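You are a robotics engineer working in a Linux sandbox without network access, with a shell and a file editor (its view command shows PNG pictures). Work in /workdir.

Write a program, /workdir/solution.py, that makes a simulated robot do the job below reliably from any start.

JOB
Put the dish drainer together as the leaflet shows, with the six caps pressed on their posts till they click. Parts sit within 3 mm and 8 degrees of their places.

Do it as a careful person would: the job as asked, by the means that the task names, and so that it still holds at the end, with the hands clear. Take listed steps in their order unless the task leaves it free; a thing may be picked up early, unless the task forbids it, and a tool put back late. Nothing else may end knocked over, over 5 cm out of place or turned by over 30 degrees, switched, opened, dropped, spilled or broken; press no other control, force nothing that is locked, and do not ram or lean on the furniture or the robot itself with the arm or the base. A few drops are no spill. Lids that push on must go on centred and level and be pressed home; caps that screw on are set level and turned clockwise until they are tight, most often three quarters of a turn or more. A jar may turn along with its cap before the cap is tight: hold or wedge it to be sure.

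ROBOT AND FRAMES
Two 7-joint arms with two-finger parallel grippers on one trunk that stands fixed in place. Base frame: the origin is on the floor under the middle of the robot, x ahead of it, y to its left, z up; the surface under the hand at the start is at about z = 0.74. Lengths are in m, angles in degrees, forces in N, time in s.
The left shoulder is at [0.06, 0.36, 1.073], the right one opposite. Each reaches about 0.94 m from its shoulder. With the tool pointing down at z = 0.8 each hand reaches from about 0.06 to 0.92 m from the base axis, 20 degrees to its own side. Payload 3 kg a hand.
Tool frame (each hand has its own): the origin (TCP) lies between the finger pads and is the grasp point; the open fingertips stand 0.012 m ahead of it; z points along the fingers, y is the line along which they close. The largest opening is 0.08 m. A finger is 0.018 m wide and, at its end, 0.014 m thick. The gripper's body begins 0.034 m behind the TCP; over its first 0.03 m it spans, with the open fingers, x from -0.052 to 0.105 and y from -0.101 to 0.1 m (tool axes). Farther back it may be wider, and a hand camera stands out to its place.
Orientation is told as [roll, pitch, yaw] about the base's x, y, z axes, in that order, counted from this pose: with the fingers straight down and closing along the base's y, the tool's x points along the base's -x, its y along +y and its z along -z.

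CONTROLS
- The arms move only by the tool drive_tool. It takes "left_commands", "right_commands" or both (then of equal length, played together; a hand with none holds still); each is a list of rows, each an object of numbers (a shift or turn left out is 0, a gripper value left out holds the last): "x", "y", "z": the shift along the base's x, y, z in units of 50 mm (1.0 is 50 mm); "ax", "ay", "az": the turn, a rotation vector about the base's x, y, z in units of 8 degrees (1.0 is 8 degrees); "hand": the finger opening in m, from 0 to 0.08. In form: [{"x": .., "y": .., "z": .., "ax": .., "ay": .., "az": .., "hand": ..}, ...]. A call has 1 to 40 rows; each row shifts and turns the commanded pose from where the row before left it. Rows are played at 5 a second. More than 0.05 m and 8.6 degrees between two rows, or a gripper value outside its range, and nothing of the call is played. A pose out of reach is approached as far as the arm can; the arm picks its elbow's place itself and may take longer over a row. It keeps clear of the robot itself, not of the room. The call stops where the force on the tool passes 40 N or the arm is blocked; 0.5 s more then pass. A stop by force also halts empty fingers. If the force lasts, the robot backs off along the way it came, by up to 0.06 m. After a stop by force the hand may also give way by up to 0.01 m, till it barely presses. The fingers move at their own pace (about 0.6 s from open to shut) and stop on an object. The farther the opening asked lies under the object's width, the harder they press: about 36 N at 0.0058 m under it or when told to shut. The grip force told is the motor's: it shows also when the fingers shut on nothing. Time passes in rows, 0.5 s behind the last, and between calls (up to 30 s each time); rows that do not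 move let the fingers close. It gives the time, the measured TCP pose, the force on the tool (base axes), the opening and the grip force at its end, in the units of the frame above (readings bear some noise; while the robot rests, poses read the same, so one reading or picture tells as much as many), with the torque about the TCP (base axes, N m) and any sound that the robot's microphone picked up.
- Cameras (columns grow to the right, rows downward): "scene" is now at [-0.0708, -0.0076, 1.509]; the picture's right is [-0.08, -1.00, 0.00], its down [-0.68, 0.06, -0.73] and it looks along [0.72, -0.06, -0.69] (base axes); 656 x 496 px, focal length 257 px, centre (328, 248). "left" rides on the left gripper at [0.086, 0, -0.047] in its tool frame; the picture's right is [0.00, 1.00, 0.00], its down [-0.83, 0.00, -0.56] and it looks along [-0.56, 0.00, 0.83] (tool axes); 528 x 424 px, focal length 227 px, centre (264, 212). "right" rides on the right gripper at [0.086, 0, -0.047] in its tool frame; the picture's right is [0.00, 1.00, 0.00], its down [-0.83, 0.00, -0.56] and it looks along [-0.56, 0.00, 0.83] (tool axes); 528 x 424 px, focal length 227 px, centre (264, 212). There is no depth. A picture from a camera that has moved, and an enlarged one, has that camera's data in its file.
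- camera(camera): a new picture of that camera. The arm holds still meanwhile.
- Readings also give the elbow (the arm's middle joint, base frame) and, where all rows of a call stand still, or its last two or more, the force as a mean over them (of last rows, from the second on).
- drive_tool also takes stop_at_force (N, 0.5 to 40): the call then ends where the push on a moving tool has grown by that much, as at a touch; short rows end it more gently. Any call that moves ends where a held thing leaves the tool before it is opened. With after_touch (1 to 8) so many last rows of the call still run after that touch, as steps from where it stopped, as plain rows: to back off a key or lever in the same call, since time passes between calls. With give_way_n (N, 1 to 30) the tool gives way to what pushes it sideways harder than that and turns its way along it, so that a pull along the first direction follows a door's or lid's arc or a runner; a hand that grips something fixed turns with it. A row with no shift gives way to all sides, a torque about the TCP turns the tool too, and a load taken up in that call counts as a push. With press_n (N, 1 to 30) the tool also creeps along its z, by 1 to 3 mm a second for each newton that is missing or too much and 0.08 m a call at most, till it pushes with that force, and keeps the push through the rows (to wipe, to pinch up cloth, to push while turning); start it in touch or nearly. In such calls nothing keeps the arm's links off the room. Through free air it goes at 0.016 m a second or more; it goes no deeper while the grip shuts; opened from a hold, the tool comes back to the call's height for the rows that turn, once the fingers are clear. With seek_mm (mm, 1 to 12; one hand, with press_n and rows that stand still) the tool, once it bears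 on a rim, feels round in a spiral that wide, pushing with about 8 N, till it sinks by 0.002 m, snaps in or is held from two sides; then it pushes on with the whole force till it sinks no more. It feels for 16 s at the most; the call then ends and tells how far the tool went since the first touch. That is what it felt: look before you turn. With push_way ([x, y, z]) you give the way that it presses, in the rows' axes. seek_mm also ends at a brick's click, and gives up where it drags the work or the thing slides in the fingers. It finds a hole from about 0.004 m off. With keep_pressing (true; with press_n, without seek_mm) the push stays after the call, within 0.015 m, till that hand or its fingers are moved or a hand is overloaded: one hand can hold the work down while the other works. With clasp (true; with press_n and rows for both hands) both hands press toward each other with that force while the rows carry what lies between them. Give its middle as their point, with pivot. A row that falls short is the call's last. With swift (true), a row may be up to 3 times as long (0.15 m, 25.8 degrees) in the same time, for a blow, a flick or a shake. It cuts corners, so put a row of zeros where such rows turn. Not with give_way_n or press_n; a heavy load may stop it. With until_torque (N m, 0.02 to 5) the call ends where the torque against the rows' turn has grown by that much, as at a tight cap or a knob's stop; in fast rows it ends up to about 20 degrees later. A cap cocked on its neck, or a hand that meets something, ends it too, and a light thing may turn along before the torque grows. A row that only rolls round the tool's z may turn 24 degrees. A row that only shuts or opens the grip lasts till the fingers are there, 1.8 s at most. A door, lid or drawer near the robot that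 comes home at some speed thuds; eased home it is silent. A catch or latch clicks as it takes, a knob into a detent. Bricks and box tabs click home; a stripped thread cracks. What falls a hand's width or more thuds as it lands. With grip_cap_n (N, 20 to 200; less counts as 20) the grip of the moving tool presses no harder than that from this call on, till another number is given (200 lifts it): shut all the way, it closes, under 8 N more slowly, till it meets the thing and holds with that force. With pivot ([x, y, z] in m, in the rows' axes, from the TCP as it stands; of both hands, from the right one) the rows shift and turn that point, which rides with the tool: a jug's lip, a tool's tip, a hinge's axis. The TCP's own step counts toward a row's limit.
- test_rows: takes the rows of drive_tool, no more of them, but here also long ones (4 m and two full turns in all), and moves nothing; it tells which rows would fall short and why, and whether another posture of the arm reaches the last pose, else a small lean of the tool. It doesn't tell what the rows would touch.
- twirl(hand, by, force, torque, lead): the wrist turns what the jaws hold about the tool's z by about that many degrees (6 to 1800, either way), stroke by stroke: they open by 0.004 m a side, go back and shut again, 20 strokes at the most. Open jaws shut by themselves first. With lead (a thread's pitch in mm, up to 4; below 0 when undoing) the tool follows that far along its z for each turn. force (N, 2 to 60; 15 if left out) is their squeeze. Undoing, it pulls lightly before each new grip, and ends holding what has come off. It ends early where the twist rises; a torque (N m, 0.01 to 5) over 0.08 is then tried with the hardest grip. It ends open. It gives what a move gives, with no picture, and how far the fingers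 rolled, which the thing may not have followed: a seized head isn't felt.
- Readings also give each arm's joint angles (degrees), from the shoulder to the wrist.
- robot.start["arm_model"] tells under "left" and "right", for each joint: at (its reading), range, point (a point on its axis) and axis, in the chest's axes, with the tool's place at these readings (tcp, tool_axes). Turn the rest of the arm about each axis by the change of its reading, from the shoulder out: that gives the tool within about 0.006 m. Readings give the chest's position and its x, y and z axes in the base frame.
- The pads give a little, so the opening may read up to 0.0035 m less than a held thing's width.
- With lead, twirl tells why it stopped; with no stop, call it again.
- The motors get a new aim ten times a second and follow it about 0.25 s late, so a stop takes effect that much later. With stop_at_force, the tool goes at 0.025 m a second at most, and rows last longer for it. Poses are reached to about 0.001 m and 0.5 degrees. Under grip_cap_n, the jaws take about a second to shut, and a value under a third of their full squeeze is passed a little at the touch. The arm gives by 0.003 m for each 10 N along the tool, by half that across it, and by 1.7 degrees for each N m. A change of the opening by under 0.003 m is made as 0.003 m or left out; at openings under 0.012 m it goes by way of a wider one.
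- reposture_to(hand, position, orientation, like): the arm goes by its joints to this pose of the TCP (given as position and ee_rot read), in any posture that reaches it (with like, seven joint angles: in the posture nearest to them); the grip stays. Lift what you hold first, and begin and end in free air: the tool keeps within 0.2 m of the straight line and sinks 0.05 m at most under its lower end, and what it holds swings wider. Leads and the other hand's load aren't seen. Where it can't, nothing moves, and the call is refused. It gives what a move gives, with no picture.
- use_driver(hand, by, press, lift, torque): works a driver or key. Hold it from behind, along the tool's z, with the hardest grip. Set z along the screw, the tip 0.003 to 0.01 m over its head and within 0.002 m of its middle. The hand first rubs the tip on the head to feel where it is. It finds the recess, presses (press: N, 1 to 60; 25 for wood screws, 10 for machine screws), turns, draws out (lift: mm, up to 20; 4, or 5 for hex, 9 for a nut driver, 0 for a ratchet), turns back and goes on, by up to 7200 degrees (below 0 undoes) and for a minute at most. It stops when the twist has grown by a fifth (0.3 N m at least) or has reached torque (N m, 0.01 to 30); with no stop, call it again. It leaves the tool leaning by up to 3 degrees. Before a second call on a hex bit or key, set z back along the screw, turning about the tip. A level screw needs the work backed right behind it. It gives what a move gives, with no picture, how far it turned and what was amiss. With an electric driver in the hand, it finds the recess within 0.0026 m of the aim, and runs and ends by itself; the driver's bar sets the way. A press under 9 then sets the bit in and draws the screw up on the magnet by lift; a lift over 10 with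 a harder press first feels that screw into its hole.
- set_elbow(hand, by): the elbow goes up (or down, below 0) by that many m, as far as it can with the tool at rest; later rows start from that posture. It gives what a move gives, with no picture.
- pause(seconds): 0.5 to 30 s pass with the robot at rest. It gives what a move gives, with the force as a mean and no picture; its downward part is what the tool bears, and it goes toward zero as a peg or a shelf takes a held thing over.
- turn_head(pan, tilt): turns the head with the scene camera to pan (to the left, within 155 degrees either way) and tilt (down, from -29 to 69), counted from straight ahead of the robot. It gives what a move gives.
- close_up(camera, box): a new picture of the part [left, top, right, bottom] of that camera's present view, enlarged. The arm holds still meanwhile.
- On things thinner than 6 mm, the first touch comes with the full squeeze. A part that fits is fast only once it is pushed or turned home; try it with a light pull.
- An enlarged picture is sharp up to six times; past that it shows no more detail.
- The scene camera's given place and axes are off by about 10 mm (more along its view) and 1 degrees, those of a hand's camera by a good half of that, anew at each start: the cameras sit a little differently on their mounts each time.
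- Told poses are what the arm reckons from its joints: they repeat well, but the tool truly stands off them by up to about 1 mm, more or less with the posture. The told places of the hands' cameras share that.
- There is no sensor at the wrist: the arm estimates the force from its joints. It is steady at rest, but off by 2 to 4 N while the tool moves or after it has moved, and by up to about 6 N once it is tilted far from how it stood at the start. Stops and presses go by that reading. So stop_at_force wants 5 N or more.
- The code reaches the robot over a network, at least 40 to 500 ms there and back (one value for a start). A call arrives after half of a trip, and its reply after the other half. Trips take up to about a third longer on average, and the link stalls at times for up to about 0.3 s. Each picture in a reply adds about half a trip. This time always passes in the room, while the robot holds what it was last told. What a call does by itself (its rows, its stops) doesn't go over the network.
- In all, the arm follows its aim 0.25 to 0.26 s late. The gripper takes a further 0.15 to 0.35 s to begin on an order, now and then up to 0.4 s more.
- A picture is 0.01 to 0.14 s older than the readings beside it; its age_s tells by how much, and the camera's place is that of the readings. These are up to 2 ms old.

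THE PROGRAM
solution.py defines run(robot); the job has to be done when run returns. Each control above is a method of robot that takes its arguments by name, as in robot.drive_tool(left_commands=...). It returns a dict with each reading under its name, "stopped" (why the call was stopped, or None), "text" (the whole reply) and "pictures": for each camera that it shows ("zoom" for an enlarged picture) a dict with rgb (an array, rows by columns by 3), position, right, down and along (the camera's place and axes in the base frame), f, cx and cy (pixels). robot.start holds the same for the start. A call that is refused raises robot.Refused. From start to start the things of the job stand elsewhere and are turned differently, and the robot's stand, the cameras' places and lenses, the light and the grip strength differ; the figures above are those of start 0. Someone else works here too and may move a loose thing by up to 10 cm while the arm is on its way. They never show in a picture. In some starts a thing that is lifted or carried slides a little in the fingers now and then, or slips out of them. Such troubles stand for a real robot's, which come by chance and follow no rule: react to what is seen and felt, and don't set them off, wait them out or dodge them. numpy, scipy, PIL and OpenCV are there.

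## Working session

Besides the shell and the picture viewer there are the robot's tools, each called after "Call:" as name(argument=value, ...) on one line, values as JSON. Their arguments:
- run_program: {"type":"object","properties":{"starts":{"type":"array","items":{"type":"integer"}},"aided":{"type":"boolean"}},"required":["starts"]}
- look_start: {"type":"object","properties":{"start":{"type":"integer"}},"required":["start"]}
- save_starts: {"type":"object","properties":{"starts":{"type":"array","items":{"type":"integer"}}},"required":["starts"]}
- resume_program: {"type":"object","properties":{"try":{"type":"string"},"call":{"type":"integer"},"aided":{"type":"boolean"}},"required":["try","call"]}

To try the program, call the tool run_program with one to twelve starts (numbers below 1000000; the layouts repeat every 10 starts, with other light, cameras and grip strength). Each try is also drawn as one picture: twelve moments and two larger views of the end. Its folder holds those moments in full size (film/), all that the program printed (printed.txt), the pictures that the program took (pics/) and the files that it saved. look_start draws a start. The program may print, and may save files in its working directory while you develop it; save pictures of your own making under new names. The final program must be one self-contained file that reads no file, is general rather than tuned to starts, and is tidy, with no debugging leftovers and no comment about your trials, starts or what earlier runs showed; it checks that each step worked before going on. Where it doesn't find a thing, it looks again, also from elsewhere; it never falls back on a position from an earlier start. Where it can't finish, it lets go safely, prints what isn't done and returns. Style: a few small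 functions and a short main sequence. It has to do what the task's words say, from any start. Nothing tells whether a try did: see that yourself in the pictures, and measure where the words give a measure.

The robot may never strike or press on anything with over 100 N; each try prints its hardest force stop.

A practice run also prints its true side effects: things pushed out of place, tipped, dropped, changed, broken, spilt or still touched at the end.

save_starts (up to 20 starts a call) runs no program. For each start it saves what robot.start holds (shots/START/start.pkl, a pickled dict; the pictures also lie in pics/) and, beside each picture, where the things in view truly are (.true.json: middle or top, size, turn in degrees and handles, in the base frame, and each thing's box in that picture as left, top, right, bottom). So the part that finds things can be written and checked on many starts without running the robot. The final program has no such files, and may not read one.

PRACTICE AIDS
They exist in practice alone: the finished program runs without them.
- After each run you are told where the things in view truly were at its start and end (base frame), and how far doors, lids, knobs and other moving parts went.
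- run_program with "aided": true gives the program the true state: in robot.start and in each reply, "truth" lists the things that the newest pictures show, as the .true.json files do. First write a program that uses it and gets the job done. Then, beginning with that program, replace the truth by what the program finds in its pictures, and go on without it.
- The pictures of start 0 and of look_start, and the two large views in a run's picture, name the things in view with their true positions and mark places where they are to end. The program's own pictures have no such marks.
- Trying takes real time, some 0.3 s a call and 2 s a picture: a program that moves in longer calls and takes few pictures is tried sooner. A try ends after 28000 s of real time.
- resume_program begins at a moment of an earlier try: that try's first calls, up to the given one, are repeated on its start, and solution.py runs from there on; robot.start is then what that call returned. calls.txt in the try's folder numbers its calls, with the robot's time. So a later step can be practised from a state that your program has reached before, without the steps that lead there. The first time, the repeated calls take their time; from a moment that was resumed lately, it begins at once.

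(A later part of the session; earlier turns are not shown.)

```bash
cd /workdir; ls; ls runs | tail -15; cat runs/032_start138/printed.txt; cat runs/032_start145/printed.txt
```

```text
__pycache__
dev
pics
runs
shots
solution.py
src
src_022
src_026
src_027
src_028
src_029
src_030
src_031
src_032
start0
031_start133
031_start134
031_start135
032_start126
032_start136
032_start137
032_start138
032_start139
032_start140
032_start141
032_start142
032_start143
032_start144
032_start145
032_start146
Trouble: the cap has slid in the fingers.
Trouble: the left arm did not get where it was sent.
The holder is not in the fingers.
Trouble: the left arm did not get where it was sent.
The holder is not in the fingers.
Trouble: the left arm did not get where it was sent.
The divider is not in the fingers.
Trouble: the divider did not come up.
The divider is not in the fingers.
Trouble: the fingers missed the divider.
The divider is not in the fingers.
Not done: divider not put in.
Trouble: the right arm did not get where it was sent.
The cap is not in the fingers.
Trouble: the cap is not where it was.
Trouble: the fingers missed the cap.
The cap is not in the fingers.
Trouble: the fingers missed the cap.
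The cap is not in the fingers.
Trouble: the fingers missed the cap.
The cap is not in the fingers.
Trouble: the fingers missed the cap.
The cap is not in the fingers.
Trouble: the fingers missed the cap.
The cap is not in the fingers.
Trouble: the fingers missed the cap.
The cap is not in the fingers.
Trouble: the fingers missed the cap.
The cap is not in the fingers.
Trouble: the fingers met something at the holder.
Trouble: the divider does not go in.
Trouble: the divider does not go in.
Trouble: the fingers missed the divider.
The divider is not in the fingers.
Trouble: the fingers missed the divider.
The divider is not in the fingers.
Not done: cap not put in, divider not put in.
```

```bash
cd /workdir; cat src/g_handle.py src/z_run.py
```

```text
# ---------------------------------------------------------------- keeping track

def in_sight(bench, part, shape, others=None):
    """A shape in a part's frame, without what the other parts near it hide."""
    spheres = [body_at(other.kind, inv(part.pose) @ other.pose) + (0, 0, 0, 0.003 * other.held)
               for other in others or bench.others(part) if distance(other.pose, part.pose) < 0.22]
    return unhidden(shape, np.vstack([np.zeros((0, 4)), *spheres]))


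def screened(bench, part, view):
    """Whether other parts hide much of a part from a view."""
    seen, whole = (len(view.edges_of(shape, part.pose)) for shape in (in_sight(bench, part, part.shape), part.shape))
    return seen < 0.7 * whole


def drainer(bench):
    """The edges of the pan and of the rails on it, in the pan's frame."""
    pan = bench.pan
    rails = [rail for rail in bench.mounted() if rail.kind in RAILS]
    return joined(in_sight(bench, pan, joined(PAN.shape, PAN.outline)),
                  *(moved(in_sight(bench, rail, rail.shape), inv(pan.pose) @ rail.pose) for rail in rails))


def follow_pan(bench, views):
    """Measures the drainer again; it lies loose on the table."""
    pan = bench.pan
    pose, sure = snap(views, drainer(bench), pan.pose, (2, 2, 0.3, 0, 0, 0.5))
    log('  pan', views[0].id, desc(inv(pan.pose) @ pose), round(sure, 2))
    if sure > 0.17:
        bench.shift(pan, pose)
    elif not pan.checked:
        raise Trouble("the pan is not where it was", pan)


def follow_trays(bench, views, point):
    """Notes it if the mat or the pan under a point has been shoved."""
    for tray in bench.all(MAT, PAN):
        if tray.spans(point):
            model = tray if tray.kind is MAT else Part(replace(PAN, shape=drainer(bench)), tray.pose)
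            pose, sure = near_guess(views, model, 0.018)
            log('  tray', tray.kind.name, desc(inv(tray.pose) @ pose), round(sure, 2), round(support(views, model.shape, tray.pose), 2))
            if sure > max(0.25, support(views, model.shape, tray.pose) + 0.12):
                bench.shift(tray, pose)


def follow(bench, part, views):
    """Measures a loose part again, and what stands close to it."""
    pose, sure = near_guess(views, part)
    log('  follow', [v.id for v in views], desc(inv(part.pose) @ pose), round(sure, 2))
    if sure > (0.2 if part.checked else 0.7 if part.kind in RAILS else 0.45):
        part.pose = pose
    elif not (part.checked and screened(bench, part, views[0])):
        raise Trouble(f"the {part.kind.name} is not where it was", part)
    for other in bench.others(part):
        if other.place is None and not other.checked and distance(other.pose, views[0].tool) < 0.18 and gone(views, other):
            raise Trouble(f"the {other.kind.name} is not where it was", other)
    for other in bench.loose(MAT, HOOP, CAP, PEG):
        if other is not part and gap(other.body, part.body) < 0.06:
            pose, sure = fit(views, other.shape, other.pose, np.minimum(other.freedom, (2, 2, 0.3, 0.5, 0.5, 0.5)))
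            other.pose = pose if sure > 0.5 else other.pose


def look_round(bench, part, reach, around=None):
    """Pictures of where a part was from several sides, without the known parts of its colour."""
    nearer = bench.arms[int(part.middle[1] < 0)]
    arm = bench.arms[nearer is bench.left] if nearer.load else nearer
    angles = [(-45, 0), (0, 25), (45, 0), (-90, 10), (90, 10), (0, 0), (-25, -15), (25, -15), (0, -30)]
    views = tour(bench, arm, part.middle, reach, angles, around, 4)
    for view, other in product(views, bench.others(part)):
        if other.kind.colour == part.kind.colour and not other.held:
            view.cover(other.body + (0, 0, 0, 0.002))
    return views


def relocate_pan(bench):
    """Looks for the drainer round where it was last seen."""
    pan, model = bench.pan, replace(PAN, shape=drainer(bench))
    turned = [pan.pose @ frame(yaw=yaw) for yaw in range(-30, 31, 5)]
    for reach in (0.3, 0.24, 0.36):
        views = look_round(bench, pan, reach)
        rough = search(views, model.shape, turned, grid(0.12, 0.005), 0.004)[:3]
        pose, sure = max((near_guess(views, Part(model, pose)) for _, pose in rough), key=lambda entry: entry[1])
        log('  relocate pan', desc(inv(pan.pose) @ pose), round(sure, 2))
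        if sure > 0.3:
            return bench.shift(pan, pose)
    raise Stuck("the pan is not to be found")


def relocate(bench, part):
    """Looks for a part round where it was last seen, then farther off and on the mats; one that isn't found is given up."""
    part.stray, last = True, part.pose
    for centre, half in [(last, 0.14), (last, 0.14), (last, 0.3), *((mat.pose, 0.17) for mat in bench.all(MAT))]:
        part.pose = centre
        views = look_round(bench, part, 0.15 + 0.8 * half)
        follow_trays(bench, views, part.middle)
        part.pose, sure = find_stray(views, part, half)
        log('  relocate', part.kind.name, [v.id for v in views], desc(last), desc(part.pose), round(sure, 2))
        if sure > 0.25:
            views = look_round(bench, part, 0.2, part.body)
            part.pose, sure = find_stray(views, part, 0.02 + part.kind.size / 2)
            log('  closer', [v.id for v in views], desc(part.pose), round(sure, 2))
            if sure > (0.25 if distance(part.pose, last) < 0.005 else 0.4):
                return
    bench.parts.remove(part)


def find_missing(bench):
    for part in sorted(bench.parts, key=lambda part: part.kind is not PAN):
        if part.missing:
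            relocate_pan(bench) if part.kind is PAN else relocate(bench, part)
            part.missing, part.checked = False, True


# ---------------------------------------------------------------- handling one part

@dataclass(eq=False)
class Place:
    kind: Kind
    pose: np.ndarray    # in the pan's frame
    seat: object        # the edges, in the pan's frame, that tell best where it is
    after: tuple = RAILS
    steps: int = 30     # so many more steps may be spent on it

    def goal(self, bench):
        return Goal(bench.pan.pose @ self.pose, self.kind.drop)


def touch_down(arm, tool, force=10):
    """Moves gently to a tool pose; true if it gets there or nearly so."""
    return arm.drive(tool, stop_at_force=force) or distance(arm.pose, tool) < 0.003


def pick(bench, move):
    arm, grip, part, name = move.take.arm, move.grip, move.part, move.part.kind.name
    part.pose = part.pose @ move.take.turn
    arm.opening = grip.opening
    travel(bench, arm, raised(entry(part.pose @ grip.start, grip), 0.05))
    views = [arm.look()]
    follow(bench, part, views)
    tool = part.pose @ grip.start
    if grip.fallen:
        tool = raised(tool, fingertips(move.take.tool, grip.opening) - fingertips(tool, grip.opening))
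    if crowding_to_take(arm, part, grip, tool, bench.obstacles(part)) > move.take.cost + 10:
        raise Trouble(f"the {name} is too tight to take this way")
    if not (arm.drive(entry(tool, grip) if grip.inside else raised(tool, 0.022)) and touch_down(arm, tool)):
        arm.refused.append(tool)
        raise Trouble(f"the fingers met something at the {name}", part)
    views.append(arm.look(part.body))
    part.pose = fit(views, part.shape, part.pose, part.freedom, reach=0.002)[0]
    offset, sure = inv(arm.pose) @ part.pose @ grip.pose, support(views[1:], part.shape, part.pose)
    log('  grasp', views[-1].id, desc(offset), round(sure, 2))
    if sure < 0.15 and not part.checked:
        raise Trouble(f"the {name} is not between the fingers", part)
    arm.fingers(0.0)
    pitch = Rotation.from_matrix(offset[:3, :3]).as_rotvec()[1]
    arm.load, arm.grip, arm.source, arm.jams, part.held, part.checked = part, grip, arm.aim, 0, True, False
    arm.hold = twist([offset[0, 3], 0, offset[2, 3], 0, pitch, 0]) @ inv(grip.pose)
    log('  width', arm.width)
    if not arm.holding():
        arm.refused.append(tool)
        raise Trouble(f"the fingers missed the {name}")
    if not arm.drive(raised(arm.aim, max(part.kind.hidden, 0) + 0.008), pace=0.006):
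        raise Trouble(f"the {name} did not come up")


def measure_hold(arm, views):
    """Measures how the part sits in the fingers; it may have slid or turned between the pads."""
    shape, known = arm.load.kind.shape, arm.pose @ arm.hold
    give, swivel = 3 if arm.grip.fallen else 1, 5 if arm.load.kind is DIVIDER else 1
    tight, sure = fit(views, shape, known, (0.3, 1, 0.02, 1, 0.5, swivel), arm.pose)
    turned = [arm.pose @ frame(pitch=pitch) @ arm.hold for pitch in range(-15, 16, 3)]
    slid = search(views, shape, turned, grid(0.012, 0.0015) @ arm.pose[:3, [0, 2, 1]].T, 0.0015)[0][1]
    loose, also = max((fit(views, shape, start, (2, 1, 2, give, 2, max(give, swivel)), arm.pose) for start in (known, slid)),
                      key=lambda entry: entry[1])
    log('  hold', desc(inv(arm.pose) @ tight @ inv(arm.hold)), round(sure, 2), 'loose',
        desc(inv(arm.pose) @ loose @ inv(tight) @ arm.pose), round(also, 2))
    arm.load.pose = loose if also > sure + 0.08 else tight
    arm.hold = inv(arm.pose) @ arm.load.pose


def sight(bench, arm, place):
    """Measures the place and the part in the fingers together; gives the place's pose."""
    part, pan = arm.load, bench.pan
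    views = [arm.look()]
    part.pose = arm.pose @ arm.hold
    follow_pan(bench, views)
    goal, low = pan.pose @ place.pose, part.kind.body[part.kind.body[:, 2] < 0.02, :3]
    views.append(arm.look(np.vstack([apply(pose, low) for pose in (goal, part.pose)])))
    measure_hold(arm, views)
    seat = fit(views, in_sight(bench, pan, place.seat, [part]), pan.pose, (0.5, 0.5, 0.02, 0, 0, 0.1), goal, 0.0015)[0]
    log('  seat', [v.id for v in views], desc(inv(goal) @ seat @ place.pose))
    return seat @ place.pose


def lower(arm, tool, lead):
    """Lowers the hand to a tool pose as long as the part yields; tells how far short it ends."""
    for _ in range(3):
        before = arm.pose[2, 3] - tool[2, 3]
        arrived = arm.drive(at_height(arm.aim, tool[2, 3] - 0.001), pace=0.002 if lead < 0.03 else 0.004, stop_at_force=10)
        short = arm.pose[2, 3] - tool[2, 3]
        log('  short', round(short * 1e3, 1), (arm.pose[:2, 3] - tool[:2, 3]) * 1e3, force(arm))
        if arrived or short < 0.002 or short > min(before, lead) - 0.001:
            break
    return short


def insert(bench, arm, place, way):
    """Brings the held part over its place and lowers it in, feeling round for the hole."""
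    part, lead, grip = arm.load, place.kind.lead, arm.grip
    travel(bench, arm, raised(way.tool, lead + 0.008 - way.drop))
    for shift in [(0, 0, 0), (0, 0, 0), *0.0013 * circle(6)]:
        if not arm.holding():
            raise Trouble(f"the {part.kind.name} has slipped out")
        tool = sight(bench, arm, place) @ frame(*shift) @ way.turn @ inv(arm.hold)
        log('  correct', desc(inv(raised(tool, lead + 0.008)) @ arm.aim))
        end = raised(tool, way.drop)
        if effort(arm, end) + crowding(arm, end, [grip.loose], bench.obstacles(part), backed(end, grip)) > way.cost + 25:
            raise Trouble(f"the {part.kind.name} has slid in the fingers")
        arm.drive(raised(tool, lead + 0.004))
        if lower(arm, end, lead - way.drop) < np.clip(lead - way.drop - 0.004, 0.002, 0.016):
            return
        arm.drive(raised(tool, lead + 0.008), pace=0.006)
    arm.jams += 1
    raise Trouble(f"the {part.kind.name} does not go in")


def press(arm, depth):
    """Pushes down step by step until something snaps."""
    for _ in range(round(depth / 0.002)):
        if arm.snapped or not arm.drive(raised(arm.aim, -0.002)):
            break
        log('   press', round(arm.pose[2, 3] * 1e3, 1), force(arm))


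def release(arm):
    """Lets the part go and lifts the hand clear of it; where it ends up has still to be seen."""
    part, grip = arm.load, arm.grip
    arm.drive(at_height(arm.aim, arm.pose[2, 3]))
    arm.fingers(grip.loose)
    part.pose, part.held, part.missing, arm.load = arm.pose @ arm.hold, False, True, None
    back = backed(arm.aim, grip)
    arm.drive(back, at_height(back, max(part.body[:, 2].max() + 0.035, back[2, 3] + 0.03)), pace=0.012)


def inspect(bench, arm, part, place):
    """Measures a part that has been let go in its place."""
    views = [arm.look()]
    part.pose = place.goal(bench).pose
    follow_pan(bench, views)
    views.append(arm.look(part.body))
    goal, shape, lean = place.goal(bench).pose, in_sight(bench, part, above(part.kind.shape, part.kind.hidden)), part.kind not in RAILS
    low = fit(views, shape, goal, (0.5, 0.5, 0.5, lean, lean, 0.5), reach=0.002)
    high = search(views, shape, [goal], np.outer(np.arange(0.002, part.kind.lead + 0.002, 0.001), UP), 0.001)[0][1]
    high = fit(views, shape, high, (0.5, 0.5, 2, 2, 2, 1), reach=0.002)
    part.pose, sure = high if high[1] > low[1] + 0.08 else low
    log('  inspect', [v.id for v in views], desc(inv(goal) @ low[0]), round(low[1], 2), desc(inv(goal) @ high[0]), round(high[1], 2))
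    part.missing = sure < (0.35 if part.kind in RAILS else 0.45) or not seated(part, goal)


def seated(part, goal):
    offset = inv(goal) @ part.pose
    x, y, z = apply(offset, (0, 0, part.kind.height / 2)) - (0, 0, part.kind.height / 2)
    turned = part.kind.period and abs(offset[1, 1]) < np.cos(np.radians(6))
    return np.hypot(x, y) < 0.003 and -0.004 < z < 0.0025 and tilt(offset) < 8 and not turned


def way_on(bench, arm, goal, may_insert):
    """The best way to let the held part go: at its goal, if that is allowed, or on a free spot."""
    part, direct = arm.load, [goal] * may_insert
    best = partial(way_to_put, arm, part.kind, arm.grip, inv(arm.hold), bench.obstacles(part))
    if arm.grip.rough:
        return best(dumps_for(bench, part))
    return best(direct, 20) or best(direct + rests_for(bench, part, goal))


def set_down(bench, arm, way=None):
    """Sets the held part down in this way or, if there is none, where it came from."""
    tool = way.tool if way else arm.source
    travel(bench, arm, raised(tool, 0.025))
    touch_down(arm, tool, 7)
    if way is None:
        arm.refused.append(tool)
    arm.load.rested += 1
    release(arm)


def deliver(bench, arm, place):
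    """Puts the held part into its place or, if this grip is not good for that, down for a new one."""
    part, direct = arm.load, place.goal(bench)
    way = way_on(bench, arm, direct, part.kind is place.kind and arm.jams < 2 and place.steps > 3)
    if way: log('  way', round(way.cost, 1), way.goal.cost, round(way.drop, 3), tdesc(way.tool))
    if way is None or way.goal is not direct:
        return set_down(bench, arm, way)
    arm.snapped = False
    insert(bench, arm, place, way)
    if part.kind is CAP:
        press(arm, 0.014)
        part.snapped = arm.snapped
    release(arm)
    inspect(bench, arm, part, place)


def press_home(bench, cap):
    """Presses a cap that sits on its post but has not snapped, with the shut fingertips."""
    touches = [Grip(hand(0, 0, CAP.height + tip_depth(pitch), 0, pitch), 0.0, 0.001) for pitch in (0, -15, 15, -30, 30)]
    ways = [way_to_take(arm, cap, touch, bench.obstacles(cap)) for arm, touch in product(bench.arms, touches)]
    way = min(filter(None, ways), key=lambda way: way.cost, default=None)
    if way:
        arm = way.arm
        arm.opening, arm.snapped = 0.0, False
        travel(bench, arm, raised(way.tool, 0.02))
        arm.drive(raised(way.tool, -0.002), pace=0.002, stop_at_force=8)
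        press(arm, 0.014)
        cap.snapped = arm.snapped
        arm.drive(raised(way.tool, 0.04))


def slide(bench, part, shift, way):
    """Slides a part along under a fingertip."""
    arm, touch = way.arm, inv(part.pose) @ way.tool
    log('slide', part.kind.name, desc(part.pose), shift * 1e3, arm.name, tdesc(way.tool), way.opening, round(way.cost, 1), 'call', _calls[0])
    arm.opening = way.opening
    travel(bench, arm, raised(way.tool, 0.04))
    follow(bench, part, [arm.look()])
    tool = frame(*(part.pose @ touch - way.tool)[:3, 3]) @ way.tool
    arm.drive(raised(tool, 0.005))
    arm.drive(raised(tool, -0.002), pace=0.002)
    arm.drive(raised(frame(*shift) @ tool, -0.002), pace=0.006, press_n=8, push_way=[0, 0, -1])
    arm.drive(raised(arm.aim, 0.06))
    part.pose, part.checked = frame(*shift) @ part.pose, False
    follow(bench, part, [arm.look()])


def fetch(bench, place):
    """Takes up a part for this place or slides one to where it can be taken; false if none can be got at.

    A part that lies on the drainer comes first, one that has often given trouble last.
    """
    goal, ranks = place.goal(bench), ([], [], [])
    for part in sorted(bench.loose(place.kind), key=lambda part: part.middle[0]):
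        if part.failures < 9:
            ranks[2 if part.failures > 3 else 1 - bench.pan.spans(part.middle)].append(part)
    for parts in ranks:
        move = move_on(bench, parts, goal)
        if move is None or (place.kind in RAILS and move.cost > 20):
            free_standing = (part for part in parts if part.stray or part.kind.hidden < 0)
            for way in filter(None, (way_to_slide(bench, part, goal, move.cost - 5 if move else 99) for part in free_standing)):
                slide(bench, *way)
                return True
        move = move or move_out(bench, parts)
        if move:
            log('ROUGH' * move.grip.rough, place.kind.name, move.take.arm.name, 'call', _calls[0], 'cost', round(move.cost, 1), move.put.goal.cost, tdesc(move.take.tool), move.grip.opening, move.grip.slide, 'put', tdesc(move.put.tool))
            pick(bench, move)
            return True
    log('NO WAY', place.kind.name)
    return False


def pull_pan(bench):
    """Draws the pan to the table's front, where both arms reach all of it."""
    arm, pan = bench.left, bench.pan
    hook = hand(-0.091, 0.005, 0.011 + tip_depth(-15), 0, -15)
    inside = frame(0.008) @ hook
    arm.opening = 0.05
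    travel(bench, arm, raised(pan.pose @ inside, 0.05))
    follow_pan(bench, [arm.look()])
    if not (arm.drive(raised(pan.pose @ inside, 0.015)) and touch_down(arm, pan.pose @ inside)):
        raise Trouble("the fingers met something in the pan", pan)
    pan.pose = frame(bench.front + 0.10, *pan.pose[1:3, 3], heading(pan.pose))
    arm.drive(pan.pose @ hook, pace=0.008)
    arm.drive(arm.aim @ inv(hook) @ inside, raised(arm.aim @ inv(hook) @ inside, 0.06), pace=0.015)
    pose, sure = near_guess(tour(bench, arm, pan.middle, 0.24, [(-30, 10)]), pan)
    log('pulled', desc(inv(pan.pose) @ pose), sure)
    if sure < 0.5:
        raise Trouble("the pan has not come along", pan)
    pan.pose = pose


def recover(bench, trouble):
    """Gets the hands clear after a trouble and notes what may have moved."""
    print(f"Trouble: {trouble}.")
    bench.patience -= 1
    if trouble.part:
        trouble.part.missing = True
        trouble.part.failures += 1
    for arm in bench.arms:
        if arm.load and not arm.holding():
            part, arm.load = arm.load, None
            print(f"The {part.kind.name} is not in the fingers.")
            part.pose, part.held, part.missing, part.failures = arm.pose @ arm.hold, False, True, part.failures + 1
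            part.pose = raised(part.pose, bench.floor(part.middle) + 0.015 - part.middle[2])
            arm.fingers(min(arm.width + 0.012, 0.08))
        if arm.aim[2, 3] < TABLE + 0.17:
            arm.drive(at_height(arm.aim, TABLE + 0.17), pace=0.015)
    if bench.patience < 0:
        raise Stuck(f"too much has gone wrong; last, {trouble}")


# ---------------------------------------------------------------- the job

def places():
    """All places, in the leaflet's order."""
    rails = [Place(kind, frame(x, RAIL_Y, SHOULDER), PAN.shape, ()) for kind, x in zip((PLATE_RAIL, PLATE_RAIL, CUP_RAIL), RAIL_X)]
    rear, middle, front = (moved(place.kind.shape, place.pose) for place in rails)
    return [*rails,
            *(Place(CAP, frame(x, y, RAIL_TOP), pin(x, y, RAIL_TOP)) for x, y in POSTS),
            *(Place(HOOP, frame(RAIL_X[0] / 2, RAIL_Y + y, RAIL_TOP - 0.012), joined(rear, middle)) for y in HOOP_Y),
            *(Place(PEG, frame(RAIL_X[2], RAIL_Y + y, RAIL_TOP - 0.012), front) for y in PEG_Y),
            Place(HOLDER, frame(*SOCKET, PAN_FLOOR), PAN.shape),
            Place(DIVIDER, frame(*SOCKET, PAN_FLOOR + 0.003), moved(HOLDER.shape, frame(*SOCKET, PAN_FLOOR)), (HOLDER,))]


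def secure(bench, part, place):
    """Finishes a part that has been seen to sit in its place."""
    if part.kind is CAP and not part.snapped:
        press_home(bench, part)
    part.pose, part.place, part.stray = place.goal(bench).pose, place.pose, False
    bench.pan.checked = False
    for arm in bench.arms:
        arm.refused.clear()


def mount(bench, place):
    """Brings a part to this place, getting over troubles on the way; false if that can't be done now."""
    while place.steps > 0:
        try:
            find_missing(bench)
            sitting = [part for part in bench.loose(place.kind) if seated(part, place.goal(bench).pose)]
            if bench.busy:
                deliver(bench, bench.busy, place)
            elif sitting:
                secure(bench, sitting[0], place)
                return True
            elif not bench.mounted() and bench.pan.pose[0, 3] > bench.front + 0.125:
                pull_pan(bench)
            elif place.steps < 6 or not fetch(bench, place):
                break
        except Trouble as trouble:
            log('TROUBLE', trouble, 'call', _calls[0])
            recover(bench, trouble)
        place.steps -= 1
    return False


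def assemble(bench, todo):
    """Fills the places in their order; one that can't be filled now is tried again after the next."""
    while todo:
        checkpoint(bench, todo)
        ready = (place for place in todo if not any(other.kind in place.after for other in todo))
        done = next((place for place in ready if mount(bench, place)), None)
        if done is None:
            return
        todo.remove(done)


def clear_hands(bench):
    """Sets down what is still held and takes both hands away from the drainer."""
    for arm in bench.arms:
        try:
            if arm.load:
                set_down(bench, arm)
        except Trouble:
            arm.drive(at_height(arm.aim, TABLE), stop_at_force=6)
            release(arm)
    for arm in bench.arms:
        try:
            travel(bench, arm, arm.home)
        except Trouble as trouble:
            print(f"Hands not clear: {trouble}.")


def run(robot):
    bench, todo = Bench(robot), places()
    try:
        if not restore(bench, todo):
            survey_all(bench)
        assemble(bench, todo)
    except (Trouble, Stuck, robot.Refused) as trouble:
        print(f"Stopped: {trouble}.")
    clear_hands(bench)
    undone = [f"{place.kind.name} not put in" for place in todo]
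    undone += ["cap has not clicked" for part in bench.mounted() if part.kind is CAP and not part.snapped]
    print("Not done: " + ", ".join(undone) + "." if undone else "The dish drainer is put together.")
```

```bash
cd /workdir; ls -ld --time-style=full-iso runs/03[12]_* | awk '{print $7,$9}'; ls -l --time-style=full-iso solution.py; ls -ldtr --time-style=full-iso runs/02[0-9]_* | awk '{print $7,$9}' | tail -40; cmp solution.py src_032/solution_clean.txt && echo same
```

```text
04:32:04.755869836 runs/031_start124
04:34:31.495863246 runs/031_start125
03:57:35.499962764 runs/031_start126
04:29:38.315876412 runs/031_start127
04:32:41.771868173 runs/031_start128
04:17:46.543908377 runs/031_start129
04:18:47.655905632 runs/031_start130
04:20:27.539901147 runs/031_start131
04:20:29.515901058 runs/031_start132
04:18:15.583907073 runs/031_start133
04:18:34.823906209 runs/031_start134
04:24:04.715891394 runs/031_start135
05:15:30.307752823 runs/032_start126
05:15:39.527752409 runs/032_start136
05:24:40.383728120 runs/032_start137
05:33:06.499705391 runs/032_start138
05:18:54.995743631 runs/032_start139
05:18:48.271743933 runs/032_start140
05:27:34.063720320 runs/032_start141
05:16:02.379751383 runs/032_start142
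05:15:27.063752969 runs/032_start143
05:15:19.551753306 runs/032_start144
05:55:17.159645632 runs/032_start145
05:19:04.999743182 runs/032_start146
-rw-r--r-- 1 agent agent 96682 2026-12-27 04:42:46.809017257 +0000 solution.py
14:16:15.714175864 runs/026_start45
14:17:23.310172828 runs/026_start48
14:25:54.782149858 runs/026_start57
17:35:29.533639031 runs/026_start46
18:31:23.625488402 runs/027_start63
18:31:35.645487863 runs/027_start64
18:38:04.077470419 runs/027_start68
18:50:48.693436081 runs/027_start73
18:50:49.717436035 runs/027_start69
18:51:58.513432945 runs/027_start70
18:54:09.049427083 runs/027_start65
18:55:45.465422753 runs/027_start66
18:58:19.833415820 runs/027_start60
18:59:24.385412921 runs/027_start62
19:00:08.309410949 runs/027_start61
21:14:26.181049079 runs/027_start67
21:56:15.476936389 runs/028_start75
22:01:50.952921323 runs/028_start83
22:02:43.404918968 runs/028_start79
22:09:24.612900950 runs/028_start78
22:13:00.148891270 runs/028_start74
22:17:26.952879289 runs/028_start80
22:21:20.288868810 runs/028_start76
22:24:14.908860968 runs/028_start82
22:27:40.336851742 runs/028_start84
22:40:12.980817942 runs/028_start85
23:06:17.488747681 runs/028_start81
23:56:34.460612193 runs/028_start77
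01:21:15.460384011 runs/029_start109
01:22:39.536380235 runs/029_start100
01:22:53.628379602 runs/029_start103
01:23:51.612376998 runs/029_start110
01:23:54.260376879 runs/029_start108
01:25:04.872373708 runs/029_start102
01:25:52.984371547 runs/029_start111
01:27:08.872368139 runs/029_start104
01:29:47.736361005 runs/029_start105
01:32:27.576353827 runs/029_start101
01:38:24.944337778 runs/029_start107
01:41:07.952330457 runs/029_start106
same
```

```bash
cd /workdir; grep -n "def holding" -A12 src/c_arm.py; grep -n "class Grip" -A22 src/*.py; grep -n "def fallen_grips\|def .*grips" -A28 src/e_plan.py | head -150; tail -60 runs/032_start145/calls.txt | cut -c1-220
```

```text
107:    def holding(self):
108-        least = 0.0 if self.grip.rough else self.grip.width - 0.0035
109-        return max(0.0012, least) < self.width < self.grip.width + 0.0005
110-
111-    def look(self, points=None):
112-        """A picture, enlarged around the points if any are given. It also tells where the tool is."""
113-        if points is None:
114-            picture = self.robot.camera(camera=self.name)["pictures"][self.name]
115-        else:
116-            whole = self.robot.start["pictures"][self.name]
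117-            size = np.array(whole["rgb"].shape[1::-1])
118-            local = apply(inv(self.pose @ self.mount), points[:, :3])
119-            pixels = np.clip(size / 2 + whole["f"] * local[:, :2] / np.maximum(local[:, 2:], 0.01), 0, size)
src/a_shapes.py:287:class Grip:
src/a_shapes.py-288-    pose: np.ndarray        # of the tool, in the part's frame
src/a_shapes.py-289-    width: float
src/a_shapes.py-290-    opening: float
src/a_shapes.py-291-    cost: float = 0.0
src/a_shapes.py-292-    slide: float = 0.0      # the open jaws stand this far off the part and push it along as they shut
src/a_shapes.py-293-    fallen: bool = False    # it was made for a part that lies, and fits only that part's present pose
src/a_shapes.py-294-    rough: bool = False     # the part may turn as the jaws shut, so it is good only for setting it down
src/a_shapes.py-295-    inside: bool = False    # one finger goes inside the part, so the hand comes in along the fingers
src/a_shapes.py-296-
src/a_shapes.py-297-    @property
src/a_shapes.py-298-    def start(self):
src/a_shapes.py-299-        return self.pose @ frame(y=self.slide)
src/a_shapes.py-300-
src/a_shapes.py-301-    @property
src/a_shapes.py-302-    def shutting(self):
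src/a_shapes.py-303-        """The openings that the jaws pass through."""
src/a_shapes.py-304-        return np.arange(self.opening, 0, -0.016)
src/a_shapes.py-305-
src/a_shapes.py-306-    @property
src/a_shapes.py-307-    def loose(self):
src/a_shapes.py-308-        """The opening that lets the part go."""
src/a_shapes.py-309-        return self.width + 0.009
172:def grips_for(bench, part):
173-    """The usual grips for a part that stands; for one that lies, grips from above on its handles."""
174-    if tilt(part.pose) < (12 if part.kind is CAP else 30):
175-        return sorted(part.kind.grips, key=lambda grip: grip.cost)
176-    grips = []
177-    for rank, handle in enumerate(part.kind.handles):
178-        centre, opening = apply(part.pose, handle.centre), handle.width + 0.014
179-        for closing, pitch in product(closings(handle, part.pose), (-24, -12, 0, 15, 30, 36, 42)):
180-            level, down = frame(*centre), unit(closing * closing[2] - UP)
181-            level[:3, :3] = np.column_stack([np.cross(closing, down), closing, down])
182-            tool = level @ frame(pitch=pitch)
183-            lift = max(bench.floor(centre) + 0.0003 - fingertips(tool, opening), 0)
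184-            tool = raised(tool, lift)
185-            grip = Grip(inv(part.pose) @ tool, handle.width, opening, rank / 2 + 300 * lift, fallen=True, inside=handle.inside)
186-            if lift < 0.0135 and crowding(bench.left, tool, [opening], part.body, entry(tool, grip)) < np.inf:
187-                grips.append(grip)
188-    return sorted(grips, key=lambda grip: grip.cost)
189-
190-
191:def rough_grips(bench, part):
192-    """Grips from many sides on any thin piece of a part, for when its handles are out of reach."""
193-    body, grips = part.body, []
194-    spots = thinned(body[np.argsort(norm(body[:, :3] - part.middle, axis=1)), :3], 16)
195-    offsets = [(x, 0, z) for x in (0, -0.006, 0.006) for z in (0, 0.006, 0.01)] if part.kind is CAP else [(0, 0, 0), (0, 0, 0.008)]
196-    widest = max(handle.width for handle in part.kind.handles if handle.width < 0.03)
197-    for yaw, pitch, roll in product(range(0, 360, 15), range(-24, 49, 12), (0, -14, 14, -28, 28)):
198-        attitude = hand(yaw=yaw, pitch=pitch) @ frame(roll=roll)
199-        for spot, offset in product(spots, offsets):
200-            x, y, z = ((body[:, :3] - spot) @ attitude[:3, :3] + offset).T
201-            pinched = (np.maximum(abs(x) - 0.009, abs(z - 0.002) - 0.01) < body[:, 3] / 2) & (abs(y) < 0.02)
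202-            low, high = (y - body[:, 3])[pinched].min(), (y + body[:, 3])[pinched].max()
203-            tool, width = attitude.copy(), high - low
204-            tool[:3, 3] = spot + attitude[:3, :3] @ ((low + high) / 2 * Y - offset)
205-            if width < widest + 0.006 and fingertips(tool, width + 0.009) > bench.floor(spot):
206-                cost = 600 * (norm(offset) + max(width - widest, 0)) + 60 * norm(spot - part.middle) + abs(roll) / 10
207-                grips.append(Grip(inv(part.pose) @ tool, width, width + 0.009, cost, fallen=True, rough=True))
208-    return sorted(grips, key=lambda grip: grip.cost)
209-
210-
211-def free_spots(bench, part, count):
212-    """Roomy spots on the table between the mats' outer edges, the ones near the pan first."""
213-    pan, spots = bench.pan, []
214-    right, left = sorted(mat.middle[1] for mat in bench.all(MAT))
215-    flat = np.array(list(product(bench.front + np.arange(0.07, 0.36, 0.015), np.arange(right - 0.09, left + 0.09, 0.015), [TABLE])))
216-    room = cKDTree(bench.obstacles(part)[:, :2]).query(flat[:, :2])[0]
217-    merit = np.minimum(room, 0.09) - 0.1 * norm(flat - pan.middle, axis=1) - 0.3 * np.maximum(flat[:, 0] - bench.front - 0.2, 0)
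218-    merit -= part.rested * (norm(flat - part.middle, axis=1) < 0.07)
219-    for spot in flat[np.argsort(-merit)]:
--
276:def plan(bench, part, grips, goals, obstacles, limit):
277-    """The best move, if one costs less than `limit`, that takes a part to one of the goals."""
278-    best = None
279-    for grip, arm in product(grips, bench.arms):
280-        if grip.cost < limit and norm(part.middle - arm.shoulder) < 0.98:
281-            take = way_to_take(arm, part, grip, obstacles, limit - grip.cost)
282-            put = take and way_to_put(arm, part.kind, grip, grip.pose, obstacles, goals, limit - grip.cost - take.cost)
283-            if put:
284-                limit = grip.cost + take.cost + put.cost
285-                best = Move(limit, part, grip, take, put)
286-    return best
287-
288-
289-def easiest(bench, choices):
290-    """The easiest move for one of the (part, grips, goals) given that the robot confirms."""
291-    for _ in range(12):
292-        best = None
293-        for part, grips, goals in choices:
294-            best = plan(bench, part, grips, goals, bench.obstacles(part), best.cost if best else np.inf) or best
295-        if best is None or confirmed(bench, best.take.arm, best.take.tool, best.put.tool):
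296-            return best
297-    return None
298-
299-
300-def move_on(bench, parts, goal):
301-    """A move that brings one of these parts to a goal, or to a spot where it gets a better grip."""
302-    direct = easiest(bench, [(part, grips_for(bench, part), [goal]) for part in parts])
303-    if direct and direct.cost < 20:
304-        return direct
965 2142.2 s drive_tool
966 2142.3 s close_up
967 2145.1 s drive_tool
968 2145.2 s close_up
969 2150.6 s drive_tool
970 2150.8 s close_up
971 2167.8 s test_rows
972 2167.9 s test_rows
973 2174.0 s drive_tool
974 2174.2 s camera
975 2175.5 s drive_tool
976 2177.2 s drive_tool
977 2177.4 s close_up
978 2180.0 s drive_tool
979 2181.5 s drive_tool
980 2184.4 s drive_tool
981 2190.0 s drive_tool
982 2190.2 s camera
983 2193.0 s drive_tool
984 2193.1 s camera
985 2195.9 s drive_tool
986 2196.1 s camera
987 2201.4 s drive_tool
988 2201.6 s camera
989 2225.9 s drive_tool
990 2226.1 s close_up
991 2228.8 s drive_tool
992 2229.1 s close_up
993 2231.8 s drive_tool
994 2232.0 s close_up
995 2237.4 s drive_tool
996 2237.5 s close_up
997 2250.4 s test_rows
998 2250.5 s test_rows
999 2253.2 s drive_tool
1000 2253.4 s camera
1001 2254.7 s drive_tool
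1002 2256.4 s drive_tool
1003 2256.6 s close_up
1004 2258.6 s drive_tool
1005 2260.3 s drive_tool
1006 2263.1 s drive_tool
1007 2267.4 s drive_tool
1008 2267.6 s camera
1009 2270.3 s drive_tool
1010 2270.5 s camera
1011 2273.3 s drive_tool
1012 2273.4 s camera
1013 2278.8 s drive_tool
1014 2279.0 s camera
1015 2304.7 s drive_tool
1016 2304.8 s close_up
1017 2307.6 s drive_tool
1018 2307.8 s close_up
1019 2310.5 s drive_tool
1020 2310.7 s close_up
1021 2316.1 s drive_tool
1022 2316.2 s close_up
1023 2339.9 s drive_tool
1024 2341.4 s drive_tool
```

Call:
run_program(starts=[147,148])

```text
start 147: the program ran to its end; ended at 1025 s after 464 calls; force stops 0; side effects: none; picture: runs/033_start147/film.png
truly, at the start (base frame, m): plate rail middle [0.622, 0.39, 0.751], turned -92.0 degrees; plate rail middle [0.676, 0.388, 0.751], turned -92.0 degrees; cup rail middle [0.73, 0.387, 0.751], turned -92.0 degrees; plate hoop middle [0.63, -0.346, 0.791], turned -90.0 degrees; plate hoop middle [0.682, -0.346, 0.791], turned -90.0 degrees; plate hoop middle [0.734, -0.346, 0.791], turned -90.0 degrees; plate hoop middle [0.786, -0.346, 0.791], turned -90.0 degrees; plate hoop middle [0.838, -0.346, 0.791], turned -90.0 degrees; plate hoop middle [0.89, -0.346, 0.791], turned -90.0 degrees; cup peg middle [0.789, 0.385, 0.802], turned -92.0 degrees; cup peg middle [0.787, 0.335, 0.802], turned -92.0 degrees; cup peg middle [0.786, 0.285, 0.802], turned -92.0 degrees; cutlery holder middle [0.856, 0.458, 0.786], turned -2.0 degrees; cutlery divider middle [0.867, 0.328, 0.794], turned -92.0 degrees; post cap middle [0.684, -0.163, 0.752], turned 45.0 degrees; post cap middle [0.613, -0.18, 0.752], turned 62.0 degrees
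truly, at the end (base frame, m): plate rail middle [0.646, 0.076, 0.779], turned -90.0 degrees; plate rail middle [0.724, 0.077, 0.779], turned -90.0 degrees; cup rail middle [0.575, 0.077, 0.779], turned -90.0 degrees; plate hoop middle [0.685, 0.154, 0.819], turned -179.0 degrees; plate hoop middle [0.686, 0.123, 0.819], turned -179.0 degrees; plate hoop middle [0.685, 0.062, 0.819], turned -179.0 degrees; plate hoop middle [0.685, 0.092, 0.819], turned -179.0 degrees; plate hoop middle [0.686, 0.03, 0.819], turned -179.0 degrees; plate hoop middle [0.686, -0.001, 0.819], turned 1.0 degrees; cup peg middle [0.574, 0.143, 0.83], turned -106.0 degrees; cup peg middle [0.575, 0.077, 0.829], turned -90.0 degrees; cup peg middle [0.575, 0.01, 0.829], turned -91.0 degrees; cutlery holder middle [0.676, -0.082, 0.789], turned -90.0 degrees; cutlery divider middle [0.676, -0.082, 0.801], turned -90.0 degrees; post cap middle [0.647, -0.026, 0.794], turned 45.0 degrees; post cap middle [0.575, -0.027, 0.794], turned 138.0 degrees
The dish drainer is put together.

start 148: the program ran to its end; ended at 959 s after 491 calls; force stops 0; side effects: none; picture: runs/033_start148/film.png
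truly, at the start (base frame, m): plate rail middle [0.614, 0.445, 0.751], turned -89.0 degrees; plate rail middle [0.668, 0.446, 0.751], turned -89.0 degrees; cup rail middle [0.722, 0.446, 0.751], turned -89.0 degrees; plate hoop middle [0.636, -0.324, 0.791], turned -88.0 degrees; plate hoop middle [0.688, -0.322, 0.791], turned -88.0 degrees; plate hoop middle [0.74, -0.32, 0.791], turned -88.0 degrees; plate hoop middle [0.792, -0.317, 0.791], turned -88.0 degrees; plate hoop middle [0.844, -0.315, 0.791], turned -88.0 degrees; plate hoop middle [0.895, -0.313, 0.791], turned -88.0 degrees; cup peg middle [0.781, 0.447, 0.802], turned -89.0 degrees; cup peg middle [0.781, 0.397, 0.802], turned -89.0 degrees; cup peg middle [0.782, 0.347, 0.802], turned -89.0 degrees; cutlery holder middle [0.799, 0.516, 0.786], turned 6.0 degrees; cutlery divider middle [0.861, 0.393, 0.794], turned -89.0 degrees; post cap middle [0.679, -0.234, 0.752], turned -123.0 degrees; post cap middle [0.632, -0.148, 0.752], turned 38.0 degrees
truly, at the end (base frame, m): plate rail middle [0.721, 0.127, 0.779], turned -90.0 degrees; plate rail middle [0.643, 0.126, 0.779], turned -90.0 degrees; cup rail middle [0.571, 0.126, 0.779], turned -90.0 degrees; plate hoop middle [0.681, 0.203, 0.819], turned 0.0 degrees; plate hoop middle [0.682, 0.173, 0.819], turned -180.0 degrees; plate hoop middle [0.683, 0.142, 0.819], turned 180.0 degrees; plate hoop middle [0.683, 0.111, 0.819], turned -180.0 degrees; plate hoop middle [0.682, 0.08, 0.819], turned -180.0 degrees; plate hoop middle [0.682, 0.049, 0.819], turned 0.0 degrees; cup peg middle [0.571, 0.193, 0.829], turned -164.0 degrees; cup peg middle [0.571, 0.126, 0.829], turned -89.0 degrees; cup peg middle [0.571, 0.06, 0.83], turned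 -89.0 degrees; cutlery holder middle [0.674, -0.032, 0.789], turned 90.0 degrees; cutlery divider middle [0.673, -0.032, 0.801], turned -90.0 degrees; post cap middle [0.643, 0.229, 0.794], turned 28.0 degrees; post cap middle [0.722, 0.024, 0.794], turned -87.0 degrees
Trouble: the plate rail is not where it was.
The dish drainer is put together.
```

```bash
cd /workdir; ls runs/033_start147 runs/033_start147/film
```

```text
runs/033_start147:
calls.txt
film
film.png
pics
printed.txt
solution.py

runs/033_start147/film:
00_0s.png
01_30s.png
02_87s.png
03_115s.png
04_172s.png
05_218s.png
06_258s.png
07_395s.png
08_529s.png
09_686s.png
10_846s.png
11_1025s.png
```

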